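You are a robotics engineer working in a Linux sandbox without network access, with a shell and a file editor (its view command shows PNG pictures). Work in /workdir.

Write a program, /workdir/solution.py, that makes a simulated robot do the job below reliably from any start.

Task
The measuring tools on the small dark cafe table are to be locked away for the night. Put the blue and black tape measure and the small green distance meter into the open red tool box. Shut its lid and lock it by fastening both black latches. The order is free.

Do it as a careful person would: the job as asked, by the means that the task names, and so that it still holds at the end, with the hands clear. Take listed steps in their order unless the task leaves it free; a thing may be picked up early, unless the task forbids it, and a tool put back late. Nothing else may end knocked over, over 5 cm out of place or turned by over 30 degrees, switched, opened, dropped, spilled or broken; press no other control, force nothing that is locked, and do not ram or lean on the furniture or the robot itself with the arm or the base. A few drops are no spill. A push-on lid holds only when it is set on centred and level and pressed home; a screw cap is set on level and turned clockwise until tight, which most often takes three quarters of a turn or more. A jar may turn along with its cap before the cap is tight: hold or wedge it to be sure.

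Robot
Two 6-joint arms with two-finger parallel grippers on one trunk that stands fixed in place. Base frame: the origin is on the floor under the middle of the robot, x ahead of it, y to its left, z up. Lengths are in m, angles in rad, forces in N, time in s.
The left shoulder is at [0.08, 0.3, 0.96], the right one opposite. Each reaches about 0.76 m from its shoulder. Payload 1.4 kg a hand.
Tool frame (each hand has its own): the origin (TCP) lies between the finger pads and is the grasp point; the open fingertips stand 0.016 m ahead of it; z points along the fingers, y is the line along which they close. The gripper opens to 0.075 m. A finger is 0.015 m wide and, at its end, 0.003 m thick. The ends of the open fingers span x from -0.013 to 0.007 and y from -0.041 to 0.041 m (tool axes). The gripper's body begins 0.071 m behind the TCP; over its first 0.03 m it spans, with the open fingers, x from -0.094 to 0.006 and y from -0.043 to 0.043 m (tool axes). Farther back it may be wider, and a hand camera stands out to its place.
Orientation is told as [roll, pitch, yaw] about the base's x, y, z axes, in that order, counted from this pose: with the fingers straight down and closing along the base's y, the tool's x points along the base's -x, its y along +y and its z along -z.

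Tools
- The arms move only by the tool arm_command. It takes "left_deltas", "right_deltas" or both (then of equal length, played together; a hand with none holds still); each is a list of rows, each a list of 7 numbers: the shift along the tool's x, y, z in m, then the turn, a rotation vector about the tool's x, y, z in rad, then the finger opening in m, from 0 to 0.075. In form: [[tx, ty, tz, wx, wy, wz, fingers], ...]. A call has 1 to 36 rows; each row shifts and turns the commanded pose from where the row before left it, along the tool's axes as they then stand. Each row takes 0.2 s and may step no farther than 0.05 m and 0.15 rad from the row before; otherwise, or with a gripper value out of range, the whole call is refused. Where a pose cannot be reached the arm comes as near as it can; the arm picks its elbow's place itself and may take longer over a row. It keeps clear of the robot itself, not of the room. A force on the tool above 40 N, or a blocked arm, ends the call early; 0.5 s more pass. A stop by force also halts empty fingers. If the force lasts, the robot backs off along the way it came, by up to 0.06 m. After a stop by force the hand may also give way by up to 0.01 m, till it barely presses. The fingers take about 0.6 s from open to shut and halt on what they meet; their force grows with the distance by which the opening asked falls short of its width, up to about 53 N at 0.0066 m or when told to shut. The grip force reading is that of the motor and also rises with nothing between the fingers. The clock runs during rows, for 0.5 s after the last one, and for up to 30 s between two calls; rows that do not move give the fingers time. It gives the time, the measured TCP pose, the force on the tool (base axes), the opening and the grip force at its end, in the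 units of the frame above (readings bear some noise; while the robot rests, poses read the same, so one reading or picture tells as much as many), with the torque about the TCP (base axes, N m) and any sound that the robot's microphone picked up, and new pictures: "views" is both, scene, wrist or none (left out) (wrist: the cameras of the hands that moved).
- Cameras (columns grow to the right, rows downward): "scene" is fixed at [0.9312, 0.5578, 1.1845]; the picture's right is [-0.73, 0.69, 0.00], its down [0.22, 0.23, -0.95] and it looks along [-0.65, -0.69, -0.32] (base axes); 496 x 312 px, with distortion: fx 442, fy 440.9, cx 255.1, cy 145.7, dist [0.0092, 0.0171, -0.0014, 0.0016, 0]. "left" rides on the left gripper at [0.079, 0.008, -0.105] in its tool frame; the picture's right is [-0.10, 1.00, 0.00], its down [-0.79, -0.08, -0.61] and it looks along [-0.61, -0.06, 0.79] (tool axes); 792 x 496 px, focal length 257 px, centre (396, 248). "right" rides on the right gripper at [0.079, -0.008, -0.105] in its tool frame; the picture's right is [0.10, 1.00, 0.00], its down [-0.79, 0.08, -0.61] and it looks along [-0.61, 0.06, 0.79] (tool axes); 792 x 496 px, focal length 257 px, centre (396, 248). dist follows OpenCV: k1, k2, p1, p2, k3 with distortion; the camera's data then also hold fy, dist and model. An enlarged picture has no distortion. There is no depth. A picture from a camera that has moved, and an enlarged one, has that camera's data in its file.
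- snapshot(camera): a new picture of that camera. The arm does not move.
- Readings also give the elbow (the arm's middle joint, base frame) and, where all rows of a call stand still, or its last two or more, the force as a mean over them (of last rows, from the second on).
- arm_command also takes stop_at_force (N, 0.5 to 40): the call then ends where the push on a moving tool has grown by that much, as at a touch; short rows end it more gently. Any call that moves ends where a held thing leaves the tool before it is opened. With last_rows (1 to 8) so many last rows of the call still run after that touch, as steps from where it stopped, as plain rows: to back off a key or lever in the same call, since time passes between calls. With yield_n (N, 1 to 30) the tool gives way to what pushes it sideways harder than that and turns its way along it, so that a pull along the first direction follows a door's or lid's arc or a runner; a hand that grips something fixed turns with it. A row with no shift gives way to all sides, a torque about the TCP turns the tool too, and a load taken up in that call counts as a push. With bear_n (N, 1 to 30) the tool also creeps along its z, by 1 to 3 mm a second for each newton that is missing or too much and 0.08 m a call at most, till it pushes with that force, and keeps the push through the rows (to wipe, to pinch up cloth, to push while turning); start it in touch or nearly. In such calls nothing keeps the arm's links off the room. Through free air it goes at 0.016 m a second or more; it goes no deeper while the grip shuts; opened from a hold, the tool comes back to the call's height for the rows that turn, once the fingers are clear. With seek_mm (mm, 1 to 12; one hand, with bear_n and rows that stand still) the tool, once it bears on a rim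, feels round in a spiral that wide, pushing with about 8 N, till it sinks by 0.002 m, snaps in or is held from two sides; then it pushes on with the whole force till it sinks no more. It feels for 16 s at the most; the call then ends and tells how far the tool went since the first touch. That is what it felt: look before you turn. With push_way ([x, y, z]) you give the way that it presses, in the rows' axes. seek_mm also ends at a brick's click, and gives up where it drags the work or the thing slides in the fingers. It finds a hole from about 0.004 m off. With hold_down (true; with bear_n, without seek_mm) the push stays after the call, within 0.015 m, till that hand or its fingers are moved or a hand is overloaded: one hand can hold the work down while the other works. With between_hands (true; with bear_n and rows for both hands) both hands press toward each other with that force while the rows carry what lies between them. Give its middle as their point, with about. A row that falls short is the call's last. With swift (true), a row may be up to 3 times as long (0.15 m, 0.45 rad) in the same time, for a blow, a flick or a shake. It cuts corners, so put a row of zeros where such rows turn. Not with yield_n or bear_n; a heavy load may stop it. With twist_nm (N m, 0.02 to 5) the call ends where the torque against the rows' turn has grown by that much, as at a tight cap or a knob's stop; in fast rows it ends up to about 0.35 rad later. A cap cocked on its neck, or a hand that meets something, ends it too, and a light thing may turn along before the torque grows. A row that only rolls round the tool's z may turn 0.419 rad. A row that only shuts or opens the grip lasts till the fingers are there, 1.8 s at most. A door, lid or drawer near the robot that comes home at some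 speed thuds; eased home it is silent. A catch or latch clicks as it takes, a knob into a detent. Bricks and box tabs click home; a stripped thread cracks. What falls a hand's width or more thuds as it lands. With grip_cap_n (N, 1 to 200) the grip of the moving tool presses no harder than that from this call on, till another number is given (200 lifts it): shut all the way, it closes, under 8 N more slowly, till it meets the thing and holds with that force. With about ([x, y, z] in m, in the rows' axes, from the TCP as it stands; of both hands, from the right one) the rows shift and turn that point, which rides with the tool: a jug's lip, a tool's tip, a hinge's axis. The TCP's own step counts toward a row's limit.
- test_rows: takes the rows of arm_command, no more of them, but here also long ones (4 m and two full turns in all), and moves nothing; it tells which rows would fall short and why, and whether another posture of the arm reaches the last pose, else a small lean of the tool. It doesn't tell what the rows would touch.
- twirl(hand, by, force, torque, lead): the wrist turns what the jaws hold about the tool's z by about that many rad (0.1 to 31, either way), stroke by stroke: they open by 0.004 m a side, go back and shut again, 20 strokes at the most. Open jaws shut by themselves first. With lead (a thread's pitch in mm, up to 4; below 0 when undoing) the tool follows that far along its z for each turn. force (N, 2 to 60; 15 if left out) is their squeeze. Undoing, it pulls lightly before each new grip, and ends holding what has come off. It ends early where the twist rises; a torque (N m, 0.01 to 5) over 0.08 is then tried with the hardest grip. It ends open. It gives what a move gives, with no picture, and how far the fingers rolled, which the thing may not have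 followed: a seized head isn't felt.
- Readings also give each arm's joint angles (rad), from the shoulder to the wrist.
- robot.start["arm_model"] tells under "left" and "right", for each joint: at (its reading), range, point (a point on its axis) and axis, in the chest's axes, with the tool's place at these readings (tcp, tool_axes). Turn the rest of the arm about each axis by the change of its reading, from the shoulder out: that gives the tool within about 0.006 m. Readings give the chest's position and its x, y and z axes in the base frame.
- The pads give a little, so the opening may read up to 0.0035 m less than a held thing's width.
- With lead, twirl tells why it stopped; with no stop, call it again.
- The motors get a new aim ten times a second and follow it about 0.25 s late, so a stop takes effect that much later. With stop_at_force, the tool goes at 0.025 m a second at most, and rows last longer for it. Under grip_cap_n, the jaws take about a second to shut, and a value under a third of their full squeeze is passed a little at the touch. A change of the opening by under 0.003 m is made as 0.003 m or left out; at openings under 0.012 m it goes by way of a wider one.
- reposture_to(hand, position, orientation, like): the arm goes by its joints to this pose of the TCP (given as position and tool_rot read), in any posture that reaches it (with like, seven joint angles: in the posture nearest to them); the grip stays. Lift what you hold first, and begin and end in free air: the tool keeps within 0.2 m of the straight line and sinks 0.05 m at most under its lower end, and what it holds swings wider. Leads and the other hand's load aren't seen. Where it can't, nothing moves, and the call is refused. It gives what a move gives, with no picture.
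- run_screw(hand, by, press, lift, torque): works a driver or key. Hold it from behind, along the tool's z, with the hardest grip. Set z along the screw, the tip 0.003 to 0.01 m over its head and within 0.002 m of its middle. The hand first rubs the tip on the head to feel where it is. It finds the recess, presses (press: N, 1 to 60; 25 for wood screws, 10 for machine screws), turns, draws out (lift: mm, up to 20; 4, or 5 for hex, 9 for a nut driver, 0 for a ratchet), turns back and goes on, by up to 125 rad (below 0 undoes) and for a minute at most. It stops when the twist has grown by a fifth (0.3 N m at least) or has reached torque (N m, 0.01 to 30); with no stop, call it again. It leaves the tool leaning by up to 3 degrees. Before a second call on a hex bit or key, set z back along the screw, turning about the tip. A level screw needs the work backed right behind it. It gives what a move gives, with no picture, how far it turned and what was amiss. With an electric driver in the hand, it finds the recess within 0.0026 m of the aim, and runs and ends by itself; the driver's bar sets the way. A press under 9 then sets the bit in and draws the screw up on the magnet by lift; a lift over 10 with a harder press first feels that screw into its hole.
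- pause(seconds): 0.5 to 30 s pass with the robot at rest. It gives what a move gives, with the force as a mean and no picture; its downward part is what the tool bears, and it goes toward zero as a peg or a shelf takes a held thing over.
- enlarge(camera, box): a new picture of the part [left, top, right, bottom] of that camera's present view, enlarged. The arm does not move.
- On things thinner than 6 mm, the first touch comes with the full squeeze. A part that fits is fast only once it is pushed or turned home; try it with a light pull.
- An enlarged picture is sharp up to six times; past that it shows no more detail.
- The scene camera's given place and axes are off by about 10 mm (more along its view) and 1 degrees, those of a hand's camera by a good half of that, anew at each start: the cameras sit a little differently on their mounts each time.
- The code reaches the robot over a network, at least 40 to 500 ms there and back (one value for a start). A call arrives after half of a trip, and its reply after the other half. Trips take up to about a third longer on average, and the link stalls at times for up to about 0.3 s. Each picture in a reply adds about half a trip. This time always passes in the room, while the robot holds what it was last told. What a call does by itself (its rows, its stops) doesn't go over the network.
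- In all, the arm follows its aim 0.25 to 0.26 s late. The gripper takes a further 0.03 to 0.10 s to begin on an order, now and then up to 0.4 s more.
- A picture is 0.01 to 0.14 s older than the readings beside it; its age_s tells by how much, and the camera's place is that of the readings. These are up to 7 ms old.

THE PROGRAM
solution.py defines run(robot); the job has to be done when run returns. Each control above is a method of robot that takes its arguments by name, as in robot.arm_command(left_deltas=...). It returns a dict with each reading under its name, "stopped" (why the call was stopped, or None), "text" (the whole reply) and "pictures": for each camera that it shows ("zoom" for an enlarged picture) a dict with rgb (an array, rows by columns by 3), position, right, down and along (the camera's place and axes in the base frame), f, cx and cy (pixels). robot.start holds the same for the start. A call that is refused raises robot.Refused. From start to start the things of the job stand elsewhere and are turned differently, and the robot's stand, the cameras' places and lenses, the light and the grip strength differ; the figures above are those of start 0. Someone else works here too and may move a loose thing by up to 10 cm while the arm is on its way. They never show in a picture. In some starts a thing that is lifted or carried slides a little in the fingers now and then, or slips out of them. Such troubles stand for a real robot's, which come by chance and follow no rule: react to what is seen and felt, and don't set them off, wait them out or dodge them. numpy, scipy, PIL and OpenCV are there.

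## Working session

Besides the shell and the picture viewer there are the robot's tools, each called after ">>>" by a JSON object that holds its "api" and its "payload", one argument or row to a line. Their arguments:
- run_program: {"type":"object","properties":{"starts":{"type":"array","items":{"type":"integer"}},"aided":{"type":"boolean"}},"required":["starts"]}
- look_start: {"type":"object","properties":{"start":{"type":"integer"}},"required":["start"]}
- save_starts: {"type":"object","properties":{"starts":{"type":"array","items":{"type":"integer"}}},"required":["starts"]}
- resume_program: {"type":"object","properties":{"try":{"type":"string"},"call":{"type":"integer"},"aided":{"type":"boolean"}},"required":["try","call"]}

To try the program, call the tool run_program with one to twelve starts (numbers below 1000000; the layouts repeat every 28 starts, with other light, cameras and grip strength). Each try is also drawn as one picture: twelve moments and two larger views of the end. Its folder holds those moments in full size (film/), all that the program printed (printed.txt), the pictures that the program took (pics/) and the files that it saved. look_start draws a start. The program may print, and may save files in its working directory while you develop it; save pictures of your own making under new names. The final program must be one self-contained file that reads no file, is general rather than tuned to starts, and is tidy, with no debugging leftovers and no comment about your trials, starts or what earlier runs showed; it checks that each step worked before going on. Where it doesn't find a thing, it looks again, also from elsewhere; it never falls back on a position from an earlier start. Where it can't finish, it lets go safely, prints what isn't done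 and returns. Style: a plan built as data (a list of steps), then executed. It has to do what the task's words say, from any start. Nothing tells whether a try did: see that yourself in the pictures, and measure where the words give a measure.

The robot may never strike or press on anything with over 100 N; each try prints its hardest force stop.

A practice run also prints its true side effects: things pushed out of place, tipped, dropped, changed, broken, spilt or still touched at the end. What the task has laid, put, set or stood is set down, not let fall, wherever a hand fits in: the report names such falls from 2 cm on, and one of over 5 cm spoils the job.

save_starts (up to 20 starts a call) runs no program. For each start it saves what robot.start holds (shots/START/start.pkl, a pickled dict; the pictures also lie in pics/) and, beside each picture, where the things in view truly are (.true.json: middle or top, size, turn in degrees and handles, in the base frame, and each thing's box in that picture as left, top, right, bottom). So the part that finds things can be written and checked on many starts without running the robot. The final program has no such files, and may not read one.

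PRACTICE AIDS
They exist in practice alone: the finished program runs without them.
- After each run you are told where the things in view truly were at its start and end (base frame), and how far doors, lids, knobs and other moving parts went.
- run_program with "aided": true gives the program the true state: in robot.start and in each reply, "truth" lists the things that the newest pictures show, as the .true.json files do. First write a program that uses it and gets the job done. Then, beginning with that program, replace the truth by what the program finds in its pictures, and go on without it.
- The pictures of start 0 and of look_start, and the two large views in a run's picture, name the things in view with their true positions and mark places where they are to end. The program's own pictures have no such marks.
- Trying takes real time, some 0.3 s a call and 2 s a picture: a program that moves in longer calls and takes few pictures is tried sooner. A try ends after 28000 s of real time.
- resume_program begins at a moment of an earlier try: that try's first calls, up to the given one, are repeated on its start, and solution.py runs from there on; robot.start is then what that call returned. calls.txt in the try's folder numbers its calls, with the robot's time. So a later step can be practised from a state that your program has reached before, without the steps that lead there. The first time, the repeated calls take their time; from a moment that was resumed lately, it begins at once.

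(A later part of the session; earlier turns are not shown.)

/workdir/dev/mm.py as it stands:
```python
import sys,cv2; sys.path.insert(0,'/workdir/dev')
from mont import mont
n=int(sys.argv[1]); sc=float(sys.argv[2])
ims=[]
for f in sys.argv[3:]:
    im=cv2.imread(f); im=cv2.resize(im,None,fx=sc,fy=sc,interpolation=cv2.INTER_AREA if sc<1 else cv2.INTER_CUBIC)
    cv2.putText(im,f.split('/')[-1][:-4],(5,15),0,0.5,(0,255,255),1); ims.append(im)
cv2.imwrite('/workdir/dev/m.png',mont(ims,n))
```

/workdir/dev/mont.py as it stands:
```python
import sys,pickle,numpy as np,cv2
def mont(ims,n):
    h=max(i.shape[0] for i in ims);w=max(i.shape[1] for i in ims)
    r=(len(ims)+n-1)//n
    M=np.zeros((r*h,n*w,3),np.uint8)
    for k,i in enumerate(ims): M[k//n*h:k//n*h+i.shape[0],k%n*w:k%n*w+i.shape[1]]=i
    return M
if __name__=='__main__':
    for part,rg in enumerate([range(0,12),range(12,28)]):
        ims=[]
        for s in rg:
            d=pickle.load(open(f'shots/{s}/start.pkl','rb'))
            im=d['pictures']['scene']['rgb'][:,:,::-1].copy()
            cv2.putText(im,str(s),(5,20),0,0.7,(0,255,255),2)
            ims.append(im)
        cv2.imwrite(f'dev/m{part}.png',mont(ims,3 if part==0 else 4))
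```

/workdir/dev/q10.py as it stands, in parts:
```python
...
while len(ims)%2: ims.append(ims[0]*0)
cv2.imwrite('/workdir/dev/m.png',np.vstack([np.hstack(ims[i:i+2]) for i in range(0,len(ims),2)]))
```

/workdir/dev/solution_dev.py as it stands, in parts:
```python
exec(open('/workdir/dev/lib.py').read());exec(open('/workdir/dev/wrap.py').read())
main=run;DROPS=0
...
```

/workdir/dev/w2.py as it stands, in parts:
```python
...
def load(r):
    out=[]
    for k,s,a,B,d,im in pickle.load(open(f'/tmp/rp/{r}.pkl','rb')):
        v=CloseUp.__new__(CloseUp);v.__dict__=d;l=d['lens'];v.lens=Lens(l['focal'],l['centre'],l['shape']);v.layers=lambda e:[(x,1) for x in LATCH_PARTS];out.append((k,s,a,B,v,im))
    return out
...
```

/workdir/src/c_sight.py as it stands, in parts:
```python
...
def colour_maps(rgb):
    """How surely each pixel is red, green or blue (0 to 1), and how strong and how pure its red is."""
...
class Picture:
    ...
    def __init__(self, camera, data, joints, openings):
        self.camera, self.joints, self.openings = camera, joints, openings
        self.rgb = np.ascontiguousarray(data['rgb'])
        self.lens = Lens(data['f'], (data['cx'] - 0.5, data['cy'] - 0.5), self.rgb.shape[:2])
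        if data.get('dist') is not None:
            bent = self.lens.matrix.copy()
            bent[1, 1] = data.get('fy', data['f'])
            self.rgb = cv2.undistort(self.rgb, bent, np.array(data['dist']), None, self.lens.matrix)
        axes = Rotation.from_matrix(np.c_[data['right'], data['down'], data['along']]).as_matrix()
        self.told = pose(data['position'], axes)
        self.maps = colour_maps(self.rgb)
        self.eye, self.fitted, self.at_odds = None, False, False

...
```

>>> {"api": "run_program", "payload": {
  "starts": [3001,3002,3003,3004,3005,3006,3007,3008,3009,3010]
}}

```text
start 3001: the program ran to its end; ended at 292 s after 145 calls; force stops 0; side effects: none; picture: runs/039_start3001/film.png
truly, at the start (base frame, m): tape measure middle [0.455, 0.045, 0.768], turned 155.0 degrees; laser distance meter middle [0.299, 0.001, 0.749], turned -135.0 degrees; red tool box lid middle [0.65, -0.198, 1.009], turned to 78.0 degrees (shut 0.0, open 100.0); red tool box first latch middle [0.512, 0.042, 0.863], turned to 80.0 degrees (shut 0.0, open 80.0); red tool box second latch middle [0.411, -0.06, 0.863], turned to 80.0 degrees (shut 0.0, open 80.0); red tool box middle [0.566, -0.113, 0.81], turned -135.0 degrees; work glove middle [0.65, 0.265, 0.764]; measure key middle [0.289, 0.011, 0.768], slid to -0.0 (shut 0.0, open 0.004); work glove middle [0.728, 0.344, 0.764]; chipboard offcut middle [0.767, 0.244, 0.743], turned 137.0 degrees; open screw box middle [0.751, 0.128, 0.809], turned 135.0 degrees
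truly, at the end (base frame, m): tape measure middle [0.624, -0.103, 0.774], turned 138.0 degrees; red tool box lid middle [0.565, -0.113, 0.911], turned to -0.0 degrees (shut 0.0, open 100.0); red tool box first latch middle [0.526, 0.029, 0.885], turned to 0.0 degrees (shut 0.0, open 80.0); red tool box second latch middle [0.424, -0.073, 0.885], turned to 0.0 degrees (shut 0.0, open 80.0)
truly, parts that move: red tool box lid turns from 0 (shut) to 100 (open) degrees: 78 at the start, -0 to 78 on the way, -0 at the end; red tool box first latch turns from 0 (shut) to 80 (open) degrees: 80 at the start, -0 to 80 on the way, 0 at the end; red tool box second latch turns from 0 (shut) to 80 (open) degrees: 80 at the start, -0 to 80 on the way, 0 at the end; measure key slides from 0 (shut) to 4 (open) mm: -0 at the start, -0 to -0 on the way, -0 at the end
put the distance meter into the box: the distance meter is no longer where it was
put the distance meter into the box: the distance meter slipped out
Both tools are in the box, its lid is shut and both latches are fastened.

start 3002: the program ran to its end; ended at 222 s after 110 calls; force stops 0; side effects: none; picture: runs/039_start3002/film.png
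truly, at the start (base frame, m): tape measure middle [0.345, 0.036, 0.768], turned 120.0 degrees; laser distance meter middle [0.301, 0.152, 0.749], turned -16.0 degrees; red tool box lid middle [0.58, -0.198, 1.009], turned to 78.0 degrees (shut 0.0, open 100.0); red tool box first latch middle [0.442, 0.042, 0.863], turned to 80.0 degrees (shut 0.0, open 80.0); red tool box second latch middle [0.34, -0.06, 0.863], turned to 80.0 degrees (shut 0.0, open 80.0); work glove middle [0.579, 0.265, 0.764]; measure key middle [0.296, 0.138, 0.768], slid to -0.0 (shut 0.0, open 0.004); red tool box middle [0.495, -0.113, 0.81], turned -135.0 degrees; work glove middle [0.657, 0.344, 0.764]; chipboard offcut middle [0.697, 0.244, 0.743], turned 137.0 degrees; open screw box middle [0.68, 0.128, 0.809], turned 135.0 degrees; open screw box middle [0.784, 0.207, 0.804], turned -130.0 degrees
truly, at the end (base frame, m): tape measure middle [0.492, -0.057, 0.774], turned -93.0 degrees; laser distance meter middle [0.489, -0.164, 0.755], turned -17.0 degrees; red tool box lid middle [0.496, -0.115, 0.911], turned to -0.0 degrees (shut 0.0, open 100.0); red tool box first latch middle [0.454, 0.026, 0.885], turned to 0.0 degrees (shut 0.0, open 80.0); red tool box second latch middle [0.354, -0.078, 0.885], turned to 0.0 degrees (shut 0.0, open 80.0); measure key middle [0.485, -0.178, 0.774], slid to -0.0 (shut 0.0, open 0.004); black flask middle [0.472, -0.745, 1.015], turned 135.0 degrees; red tool box middle [0.496, -0.115, 0.81], turned -134.0 degrees; work glove middle [0.579, 0.265, 0.764]
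truly, parts that move: red tool box lid turns from 0 (shut) to 100 (open) degrees: 78 at the start, -0 to 78 on the way, -0 at the end; red tool box first latch turns from 0 (shut) to 80 (open) degrees: 80 at the start, -0 to 80 on the way, 0 at the end; red tool box second latch turns from 0 (shut) to 80 (open) degrees: 80 at the start, -0 to 80 on the way, 0 at the end; measure key slides from 0 (shut) to 4 (open) mm: -0 at the start, -0 to -0 on the way, -0 at the end
Both tools are in the box, its lid is shut and both latches are fastened.

start 3003: the program ran to its end; ended at 262 s after 116 calls; force stops 0; side effects: none; picture: runs/039_start3003/film.png
truly, at the start (base frame, m): tape measure middle [0.321, 0.082, 0.768], turned -143.0 degrees; laser distance meter middle [0.348, 0.195, 0.749], turned -47.0 degrees; red tool box lid middle [0.615, -0.092, 1.009], turned to 78.0 degrees (shut 0.0, open 100.0); red tool box first latch middle [0.477, 0.148, 0.863], turned to 80.0 degrees (shut 0.0, open 80.0); red tool box second latch middle [0.375, 0.046, 0.863], turned to 80.0 degrees (shut 0.0, open 80.0); measure key middle [0.337, 0.185, 0.768], slid to -0.0 (shut 0.0, open 0.004); work glove middle [0.614, 0.371, 0.764]; red tool box middle [0.53, -0.007, 0.81], turned -135.0 degrees; open screw box middle [0.715, 0.235, 0.809], turned 135.0 degrees; work glove middle [0.692, 0.45, 0.764]; chipboard offcut middle [0.732, 0.35, 0.743], turned 137.0 degrees; black flask middle [0.507, -0.639, 1.015], turned 135.0 degrees; crumpled cloth middle [0.723, -0.524, 0.902], turned 165.0 degrees; masking tape roll middle [0.806, -0.325, 0.888], turned 135.0 degrees; masking tape roll middle [0.806, -0.325, 0.924], turned 135.0 degrees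; open screw box middle [0.82, 0.313, 0.804], turned -130.0 degrees
truly, at the end (base frame, m): laser distance meter middle [0.587, -0.007, 0.755], turned 117.0 degrees; red tool box lid middle [0.53, -0.007, 0.911], turned to -0.0 degrees (shut 0.0, open 100.0); red tool box first latch middle [0.49, 0.135, 0.885], turned to 0.0 degrees (shut 0.0, open 80.0); red tool box second latch middle [0.388, 0.033, 0.885], turned to 0.1 degrees (shut 0.0, open 80.0); black flask middle [0.507, -0.639, 1.015], turned 135.0 degrees
truly, parts that move: red tool box lid turns from 0 (shut) to 100 (open) degrees: 78 at the start, -0 to 78 on the way, -0 at the end; red tool box first latch turns from 0 (shut) to 80 (open) degrees: 80 at the start, -0 to 80 on the way, 0 at the end; red tool box second latch turns from 0 (shut) to 80 (open) degrees: 80 at the start, 0.1 to 80 on the way, 0.1 at the end; measure key slides from 0 (shut) to 4 (open) mm: -0 at the start, -0 to -0 on the way, -0 at the end
Both tools are in the box, its lid is shut and both latches are fastened.

start 3004: the program ran to its end; ended at 250 s after 124 calls; force stops 0; side effects: none; picture: runs/039_start3004/film.png
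truly, at the start (base frame, m): tape measure middle [0.338, 0.038, 0.768], turned -159.0 degrees; laser distance meter middle [0.301, 0.132, 0.749], turned -20.0 degrees; red tool box lid middle [0.58, -0.127, 1.009], turned to 78.0 degrees (shut 0.0, open 100.0); red tool box first latch middle [0.442, 0.113, 0.863], turned to 80.0 degrees (shut 0.0, open 80.0); red tool box second latch middle [0.34, 0.011, 0.863], turned to 80.0 degrees (shut 0.0, open 80.0); work glove middle [0.579, 0.335, 0.764]; measure key middle [0.296, 0.117, 0.768], slid to -0.0 (shut 0.0, open 0.004); red tool box middle [0.495, -0.042, 0.81], turned -135.0 degrees; work glove middle [0.657, 0.415, 0.764]; open screw box middle [0.68, 0.199, 0.809], turned 135.0 degrees; chipboard offcut middle [0.697, 0.315, 0.743], turned 137.0 degrees; masking tape roll middle [0.771, -0.361, 0.888], turned 135.0 degrees; masking tape roll middle [0.771, -0.361, 0.924], turned 135.0 degrees; open screw box middle [0.784, 0.277, 0.804], turned -130.0 degrees; crumpled cloth middle [0.688, -0.559, 0.902], turned 165.0 degrees; black flask middle [0.472, -0.674, 1.015], turned 135.0 degrees
truly, at the end (base frame, m): tape measure middle [0.531, 0.008, 0.774], turned -124.0 degrees; laser distance meter middle [0.495, -0.096, 0.755], turned -13.0 degrees; red tool box lid middle [0.495, -0.043, 0.911], turned to -0.0 degrees (shut 0.0, open 100.0); red tool box first latch middle [0.455, 0.098, 0.885], turned to 0.0 degrees (shut 0.0, open 80.0); red tool box second latch middle [0.354, -0.004, 0.885], turned to 0.0 degrees (shut 0.0, open 80.0); black flask middle [0.472, -0.674, 1.015], turned 135.0 degrees; work glove middle [0.579, 0.335, 0.764]
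truly, parts that move: red tool box lid turns from 0 (shut) to 100 (open) degrees: 78 at the start, -0 to 78 on the way, -0 at the end; red tool box first latch turns from 0 (shut) to 80 (open) degrees: 80 at the start, -0 to 80 on the way, 0 at the end; red tool box second latch turns from 0 (shut) to 80 (open) degrees: 80 at the start, -0 to 80 on the way, 0 at the end; measure key slides from 0 (shut) to 4 (open) mm: -0 at the start, -0 to -0 on the way, -0 at the end
put the distance meter into the box: the distance meter is no longer where it was
Both tools are in the box, its lid is shut and both latches are fastened.

start 3005: the program ran to its end; ended at 248 s after 121 calls; force stops 0; side effects: none; picture: runs/039_start3005/film.png
truly, at the start (base frame, m): tape measure middle [0.319, 0.08, 0.768], turned 8.0 degrees; laser distance meter middle [0.381, 0.207, 0.749], turned 52.0 degrees; red tool box lid middle [0.65, -0.127, 1.009], turned to 78.0 degrees (shut 0.0, open 100.0); red tool box first latch middle [0.512, 0.113, 0.863], turned to 80.0 degrees (shut 0.0, open 80.0); red tool box second latch middle [0.411, 0.011, 0.863], turned to 80.0 degrees (shut 0.0, open 80.0); measure key middle [0.393, 0.198, 0.768], slid to -0.0 (shut 0.0, open 0.004); work glove middle [0.65, 0.335, 0.764]; red tool box middle [0.566, -0.042, 0.81], turned -135.0 degrees; board screw middle [0.726, 0.217, 0.759], turned 41.0 degrees; work glove middle [0.728, 0.415, 0.764]; open screw box middle [0.751, 0.199, 0.809], turned 135.0 degrees; board screw middle [0.747, 0.195, 0.759], turned -6.0 degrees; chipboard offcut middle [0.767, 0.315, 0.743], turned 137.0 degrees; crumpled cloth middle [0.759, -0.559, 0.902], turned 165.0 degrees
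truly, at the end (base frame, m): tape measure middle [0.55, 0.044, 0.774], turned -78.0 degrees; red tool box lid middle [0.565, -0.042, 0.911], turned to -0.0 degrees (shut 0.0, open 100.0); red tool box first latch middle [0.526, 0.099, 0.885], turned to 0.0 degrees (shut 0.0, open 80.0); red tool box second latch middle [0.424, -0.002, 0.885], turned to 0.1 degrees (shut 0.0, open 80.0); black flask middle [0.542, -0.674, 1.015], turned 135.0 degrees
truly, parts that move: red tool box lid turns from 0 (shut) to 100 (open) degrees: 78 at the start, -0 to 78 on the way, -0 at the end; red tool box first latch turns from 0 (shut) to 80 (open) degrees: 80 at the start, 0 to 80 on the way, 0 at the end; red tool box second latch turns from 0 (shut) to 80 (open) degrees: 80 at the start, 0.1 to 80 on the way, 0.1 at the end; measure key slides from 0 (shut) to 4 (open) mm: -0 at the start, -0 to -0 on the way, -0 at the end
Both tools are in the box, its lid is shut and both latches are fastened.

start 3006: the program ran to its end; ended at 329 s after 142 calls; force stops 0; side effects: none; picture: runs/039_start3006/film.png
truly, at the start (base frame, m): tape measure middle [0.316, -0.008, 0.768], turned 27.0 degrees; laser distance meter middle [0.347, 0.177, 0.749], turned 24.0 degrees; red tool box lid middle [0.615, -0.162, 1.009], turned to 78.0 degrees (shut 0.0, open 100.0); red tool box first latch middle [0.477, 0.077, 0.863], turned to 80.0 degrees (shut 0.0, open 80.0); red tool box second latch middle [0.375, -0.024, 0.863], turned to 80.0 degrees (shut 0.0, open 80.0); measure key middle [0.353, 0.164, 0.768], slid to -0.0 (shut 0.0, open 0.004); work glove middle [0.614, 0.3, 0.764]; red tool box middle [0.53, -0.078, 0.81], turned -135.0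 degrees; work glove middle [0.692, 0.379, 0.764]; open screw box middle [0.715, 0.164, 0.809], turned 135.0 degrees; chipboard offcut middle [0.732, 0.279, 0.743], turned 137.0 degrees; masking tape roll middle [0.806, -0.396, 0.888], turned 135.0 degrees; masking tape roll middle [0.806, -0.396, 0.924], turned 135.0 degrees; open screw box middle [0.82, 0.242, 0.804], turned -130.0 degrees; black flask middle [0.507, -0.709, 1.015], turned 135.0 degrees; crumpled cloth middle [0.723, -0.595, 0.902], turned 165.0 degrees
truly, at the end (base frame, m): tape measure middle [0.532, -0.025, 0.774], turned 43.0 degrees; red tool box lid middle [0.53, -0.077, 0.911], turned to -0.0 degrees (shut 0.0, open 100.0); red tool box first latch middle [0.49, 0.064, 0.885], turned to 0.0 degrees (shut 0.0, open 80.0); red tool box second latch middle [0.389, -0.038, 0.885], turned to 0.0 degrees (shut 0.0, open 80.0); black flask middle [0.507, -0.709, 1.015], turned 135.0 degrees
truly, parts that move: red tool box lid turns from 0 (shut) to 100 (open) degrees: 78 at the start, -0 to 78 on the way, -0 at the end; red tool box first latch turns from 0 (shut) to 80 (open) degrees: 80 at the start, -0 to 80 on the way, 0 at the end; red tool box second latch turns from 0 (shut) to 80 (open) degrees: 80 at the start, -0 to 80 on the way, 0 at the end; measure key slides from 0 (shut) to 4 (open) mm: -0 at the start, -0 to -0 on the way, -0 at the end
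put the distance meter into the box: the distance meter slipped out
put the distance meter into the box: the distance meter is no longer where it was
Both tools are in the box, its lid is shut and both latches are fastened.

start 3007: the program ran to its end; ended at 268 s after 139 calls; force stops 0; side effects: none; picture: runs/039_start3007/film.png
truly, at the start (base frame, m): tape measure middle [0.349, 0.063, 0.768], turned 114.0 degrees; laser distance meter middle [0.422, 0.158, 0.749], turned -62.0 degrees; red tool box lid middle [0.615, -0.162, 1.009], turned to 78.0 degrees (shut 0.0, open 100.0); red tool box first latch middle [0.477, 0.077, 0.863], turned to 80.0 degrees (shut 0.0, open 80.0); red tool box second latch middle [0.375, -0.024, 0.863], turned to 80.0 degrees (shut 0.0, open 80.0); measure key middle [0.409, 0.151, 0.768], slid to -0.0 (shut 0.0, open 0.004); work glove middle [0.614, 0.3, 0.764]; red tool box middle [0.53, -0.078, 0.81], turned -135.0 degrees; work glove middle [0.692, 0.379, 0.764]; open screw box middle [0.715, 0.164, 0.809], turned 135.0 degrees; chipboard offcut middle [0.732, 0.279, 0.743], turned 137.0 degrees; masking tape roll middle [0.806, -0.396, 0.888], turned 135.0 degrees; masking tape roll middle [0.806, -0.396, 0.924], turned 135.0 degrees; open screw box middle [0.82, 0.242, 0.804], turned -130.0 degrees; black flask middle [0.507, -0.709, 1.015], turned 135.0 degrees; crumpled cloth middle [0.723, -0.595, 0.902], turned 165.0 degrees
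truly, at the end (base frame, m): tape measure middle [0.552, -0.013, 0.774], turned 38.0 degrees; red tool box lid middle [0.53, -0.077, 0.911], turned to -0.0 degrees (shut 0.0, open 100.0); red tool box first latch middle [0.49, 0.064, 0.885], turned to 0.0 degrees (shut 0.0, open 80.0); red tool box second latch middle [0.389, -0.038, 0.885], turned to 0.1 degrees (shut 0.0, open 80.0); black flask middle [0.507, -0.709, 1.015], turned 135.0 degrees
truly, parts that move: red tool box lid turns from 0 (shut) to 100 (open) degrees: 78 at the start, -0 to 78 on the way, -0 at the end; red tool box first latch turns from 0 (shut) to 80 (open) degrees: 80 at the start, -0 to 80 on the way, 0 at the end; red tool box second latch turns from 0 (shut) to 80 (open) degrees: 80 at the start, 0.1 to 80 on the way, 0.1 at the end; measure key slides from 0 (shut) to 4 (open) mm: -0 at the start, -0 to -0 on the way, -0 at the end
Both tools are in the box, its lid is shut and both latches are fastened.

start 3008: the program ran to its end; ended at 263 s after 117 calls; force stops 0; side effects: none; picture: runs/039_start3008/film.png
truly, at the start (base frame, m): tape measure middle [0.372, 0.067, 0.768], turned -116.0 degrees; laser distance meter middle [0.34, 0.177, 0.749], turned 161.0 degrees; red tool box lid middle [0.58, -0.198, 1.009], turned to 78.0 degrees (shut 0.0, open 100.0); red tool box first latch middle [0.442, 0.042, 0.863], turned to 80.0 degrees (shut 0.0, open 80.0); red tool box second latch middle [0.34, -0.06, 0.863], turned to 80.0 degrees (shut 0.0, open 80.0); measure key middle [0.345, 0.192, 0.768], slid to -0.0 (shut 0.0, open 0.004); work glove middle [0.579, 0.265, 0.764]; red tool box middle [0.495, -0.113, 0.81], turned -135.0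 degrees; work glove middle [0.657, 0.344, 0.764]; chipboard offcut middle [0.697, 0.244, 0.743], turned 137.0 degrees; open screw box middle [0.68, 0.128, 0.809], turned 135.0 degrees; open screw box middle [0.784, 0.207, 0.804], turned -130.0 degrees
truly, at the end (base frame, m): tape measure middle [0.513, -0.06, 0.774], turned 45.0 degrees; laser distance meter middle [0.491, -0.162, 0.755], turned 164.0 degrees; red tool box lid middle [0.494, -0.113, 0.911], turned to -0.0 degrees (shut 0.0, open 100.0); red tool box first latch middle [0.455, 0.028, 0.885], turned to 0.0 degrees (shut 0.0, open 80.0); red tool box second latch middle [0.353, -0.074, 0.885], turned to 0.0 degrees (shut 0.0, open 80.0); black flask middle [0.472, -0.745, 1.015], turned 135.0 degrees; work glove middle [0.579, 0.265, 0.764]; red tool box middle [0.495, -0.114, 0.81], turned -135.0 degrees
truly, parts that move: red tool box lid turns from 0 (shut) to 100 (open) degrees: 78 at the start, -0 to 78 on the way, -0 at the end; red tool box first latch turns from 0 (shut) to 80 (open) degrees: 80 at the start, -0 to 80 on the way, 0 at the end; red tool box second latch turns from 0 (shut) to 80 (open) degrees: 80 at the start, -0 to 80 on the way, 0 at the end; measure key slides from 0 (shut) to 4 (open) mm: -0 at the start, -0 to -0 on the way, -0 at the end
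Both tools are in the box, its lid is shut and both latches are fastened.

start 3009: the program ran to its end; ended at 234 s after 115 calls; force stops 0; side effects: none; picture: runs/039_start3009/film.png
truly, at the start (base frame, m): tape measure middle [0.391, 0.036, 0.768], turned -4.0 degrees; laser distance meter middle [0.353, 0.128, 0.749], turned -52.0 degrees; red tool box lid middle [0.615, -0.162, 1.009], turned to 78.0 degrees (shut 0.0, open 100.0); red tool box first latch middle [0.477, 0.077, 0.863], turned to 80.0 degrees (shut 0.0, open 80.0); red tool box second latch middle [0.375, -0.024, 0.863], turned to 80.0 degrees (shut 0.0, open 80.0); measure key middle [0.341, 0.119, 0.768], slid to -0.0 (shut 0.0, open 0.004); work glove middle [0.614, 0.3, 0.764]; red tool box middle [0.53, -0.078, 0.81], turned -135.0 degrees; work glove middle [0.692, 0.379, 0.764]; open screw box middle [0.715, 0.164, 0.809], turned 135.0 degrees; chipboard offcut middle [0.732, 0.279, 0.743], turned 137.0 degrees; masking tape roll middle [0.806, -0.396, 0.888], turned 135.0 degrees; masking tape roll middle [0.806, -0.396, 0.924], turned 135.0 degrees; open screw box middle [0.82, 0.242, 0.804], turned -130.0 degrees; black flask middle [0.507, -0.709, 1.015], turned 135.0 degrees; crumpled cloth middle [0.723, -0.595, 0.902], turned 165.0 degrees
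truly, at the end (base frame, m): tape measure middle [0.538, -0.129, 0.774], turned -63.0 degrees; laser distance meter middle [0.542, -0.023, 0.755], turned 137.0 degrees; red tool box lid middle [0.53, -0.077, 0.911], turned to -0.0 degrees (shut 0.0, open 100.0); red tool box first latch middle [0.49, 0.064, 0.885], turned to 0.0 degrees (shut 0.0, open 80.0); red tool box second latch middle [0.389, -0.038, 0.885], turned to 0.0 degrees (shut 0.0, open 80.0); black flask middle [0.507, -0.709, 1.015], turned 135.0 degrees
truly, parts that move: red tool box lid turns from 0 (shut) to 100 (open) degrees: 78 at the start, -0 to 78 on the way, -0 at the end; red tool box first latch turns from 0 (shut) to 80 (open) degrees: 80 at the start, 0 to 80 on the way, 0 at the end; red tool box second latch turns from 0 (shut) to 80 (open) degrees: 80 at the start, -0 to 80 on the way, 0 at the end; measure key slides from 0 (shut) to 4 (open) mm: -0 at the start, -0 to -0 on the way, -0 at the end
Both tools are in the box, its lid is shut and both latches are fastened.

start 3010: the program ran to its end; ended at 259 s after 115 calls; force stops 0; side effects: none; picture: runs/039_start3010/film.png
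truly, at the start (base frame, m): tape measure middle [0.248, 0.096, 0.768], turned 165.0 degrees; laser distance meter middle [0.369, 0.143, 0.749], turned 141.0 degrees; red tool box lid middle [0.615, -0.162, 1.009], turned to 78.0 degrees (shut 0.0, open 100.0); red tool box first latch middle [0.477, 0.077, 0.863], turned to 80.0 degrees (shut 0.0, open 80.0); red tool box second latch middle [0.375, -0.024, 0.863], turned to 80.0 degrees (shut 0.0, open 80.0); measure key middle [0.379, 0.155, 0.768], slid to -0.0 (shut 0.0, open 0.004); work glove middle [0.614, 0.3, 0.764]; red tool box middle [0.53, -0.078, 0.81], turned -135.0 degrees; work glove middle [0.692, 0.379, 0.764]; open screw box middle [0.715, 0.164, 0.809], turned 135.0 degrees; chipboard offcut middle [0.732, 0.279, 0.743], turned 137.0 degrees; masking tape roll middle [0.806, -0.396, 0.888], turned 135.0 degrees; masking tape roll middle [0.806, -0.396, 0.924], turned 135.0 degrees; open screw box middle [0.82, 0.242, 0.804], turned -130.0 degrees; black flask middle [0.507, -0.709, 1.015], turned 135.0 degrees; crumpled cloth middle [0.723, -0.595, 0.902], turned 165.0 degrees
truly, at the end (base frame, m): tape measure middle [0.536, -0.114, 0.774], turned -58.0 degrees; laser distance meter middle [0.538, -0.025, 0.755], turned -49.0 degrees; red tool box lid middle [0.53, -0.077, 0.911], turned to -0.0 degrees (shut 0.0, open 100.0); red tool box first latch middle [0.49, 0.064, 0.885], turned to 0.0 degrees (shut 0.0, open 80.0); red tool box second latch middle [0.389, -0.038, 0.885], turned to 0.1 degrees (shut 0.0, open 80.0); black flask middle [0.507, -0.709, 1.015], turned 135.0 degrees
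truly, parts that move: red tool box lid turns from 0 (shut) to 100 (open) degrees: 78 at the start, -0 to 78 on the way, -0 at the end; red tool box first latch turns from 0 (shut) to 80 (open) degrees: 80 at the start, 0 to 80 on the way, 0 at the end; red tool box second latch turns from 0 (shut) to 80 (open) degrees: 80 at the start, 0.1 to 80 on the way, 0.1 at the end; measure key slides from 0 (shut) to 4 (open) mm: -0 at the start, -0 to -0 on the way, -0 at the end
Both tools are in the box, its lid is shut and both latches are fastened.
```

```bash
cd /workdir && cat runs/039_start3001/pics/006_left.json | head -c 600; echo; for s in 3001 3003 3005 3006 3007; do ls runs/039_start$s/pics/*.png | xargs -n1 basename | sed 's/.png//;s/_left/l/;s/_right/r/;s/_scene/S/' | tr '\n' ' '; echo; done
```

```text
000l 000r 000S 001r 002l 003S 005l 008l 011l 017r 019r 022r 025r 028S 031r 033r 035r 037r 045S 046r 047S 052r 054r 057r 059r 062r 064r 066r 068r 075r 086r 091r 095r 097r 099r 101r 108r 119r 124r 130r 131S 141l 144l 149l 153l 155l 157l 163l 168l 
000l 000r 000S 001r 002l 003S 005l 008l 011l 017l 019l 021l 024l 030l 031S 042l 049l 053l 055l 057l 060l 066l 077l 082r 085r 087r 090r 096r 097S 109l 111l 117l 120l 123l 125l 132l 136l 
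000l 000r 000S 001r 002l 003S 005l 008l 011l 016r 019r 022r 024r 027r 030r 033r 035r 037r 044r 055r 060l 063l 065l 067l 074l 085l 093r 094S 100r 101S 112l 114l 121l 125l 127l 130l 136l 142l 
000l 000r 000S 001r 002l 003S 005l 008l 011l 017l 019l 021l 024l 031S 032l 036l 038l 041l 044l 048S 050l 053l 055l 057l 066l 077l 084l 088l 090l 092l 094l 101l 111l 115r 117r 120r 122r 123S 129r 130S 139l 142l 147l 151l 153l 155l 162l 167l 
000l 000r 000S 001r 002l 003S 005l 008l 011l 016r 019r 022r 028l 031l 034l 036l 038l 044l 052l 056l 060l 062l 064l 066l 073l 084l 088l 090l 092l 094l 101l 102S 112l 116r 123r 124S 134l 137l 143l 147l 149l 151l 158l 163l cat: runs/039_start3001/pics/006_left.json: No such file or directory
```

```bash
cd /workdir && cat runs/039_start3001/pics/005_left.json | tr -d ' \n' | head -c 500; cat > dev/inbox.py <<'EOF'
# shows, per run, the last wrist picture taken from over the box while its lid was open
import sys,glob,json,re
exec(open('/workdir/dev/lib.py').read())
ims=[]
for run in sys.argv[1:]:
    best=None
    for f in sorted(glob.glob(f'/workdir/runs/{run}/pics/*t.png')):
        im=cv2.imread(f);m=colour_maps(im[:,:,::-1]);j=json.load(open(f[:-3]+'json'))
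        a=np.array(j['along']);p=np.array(j['position'])
        green=(m['green']>.5)&(cv2.dilate((m['red']>.5).astype(np.uint8),np.ones((9,9)))>0)
        if m['red'].mean()>.3 and p[2]>.88 and a[2]<-.6 and (m['green']>.5).sum()>300: best=(f,im)
    if best is None: print('none',run);continue
    f,im=best;im=(255*(im/255.)**.7).astype(np.uint8);cv2.putText(im,run+' '+f.split('/')[-1],(5,25),0,.8,(0,255,255),2);ims.append(cv2.resize(im,None,fx=.6,fy=.6,interpolation=cv2.INTER_AREA))
while len(ims)%3: ims.append(ims[0]*0)
cv2.imwrite('/workdir/dev/m.png',np.vstack([np.hstack(ims[i:i+3]) for i in range(0,len(ims),3)]))
EOF
python3 dev/inbox.py 039_start300{1,3,5,6,7}
```

```text
{"position":[0.3507,0.2557,0.9915],"right":[0.2784,0.9253,-0.2577],"down":[0.5777,0.0531,0.8145],"along":[0.7673,-0.3756,-0.5198],"f":257.0,"cx":396.0,"cy":248.0,"age_s":0.049}
```

View /workdir/dev/m.png

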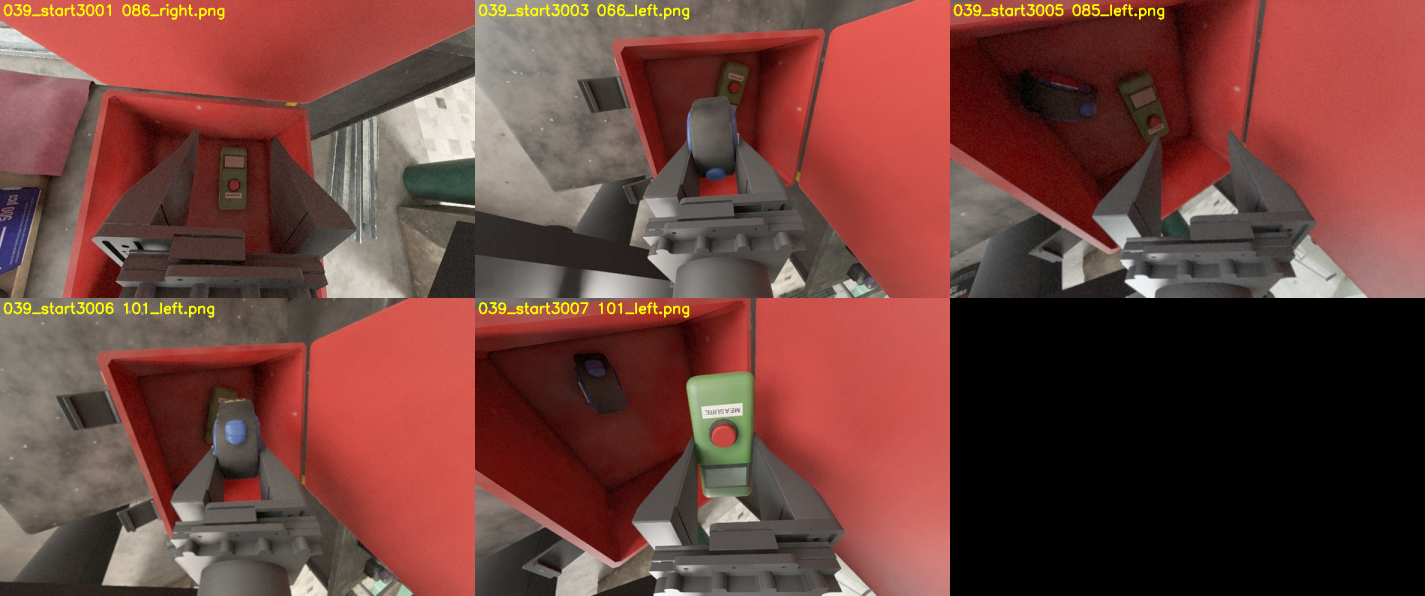

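```bash
cd /workdir && R=runs/039_start; python3 dev/mm.py 4 0.55 ${R}3003/pics/077_left.png ${R}3007/pics/112_left.png ${R}3007/pics/073_left.png ${R}3007/pics/084_left.png ${R}3001/pics/{025_right,028_scene,031_right,037_right,045_scene,046_right,052_right,059_right}.png ${R}3006/pics/{024_left,031_scene,032_left,036_left,038_left,041_left,044_left,050_left}.png; cat ${R}3001/printed.txt ${R}3006/printed.txt
```

```text
put the distance meter into the box: the distance meter is no longer where it was
put the distance meter into the box: the distance meter slipped out
Both tools are in the box, its lid is shut and both latches are fastened.
put the distance meter into the box: the distance meter slipped out
put the distance meter into the box: the distance meter is no longer where it was
Both tools are in the box, its lid is shut and both latches are fastened.
```

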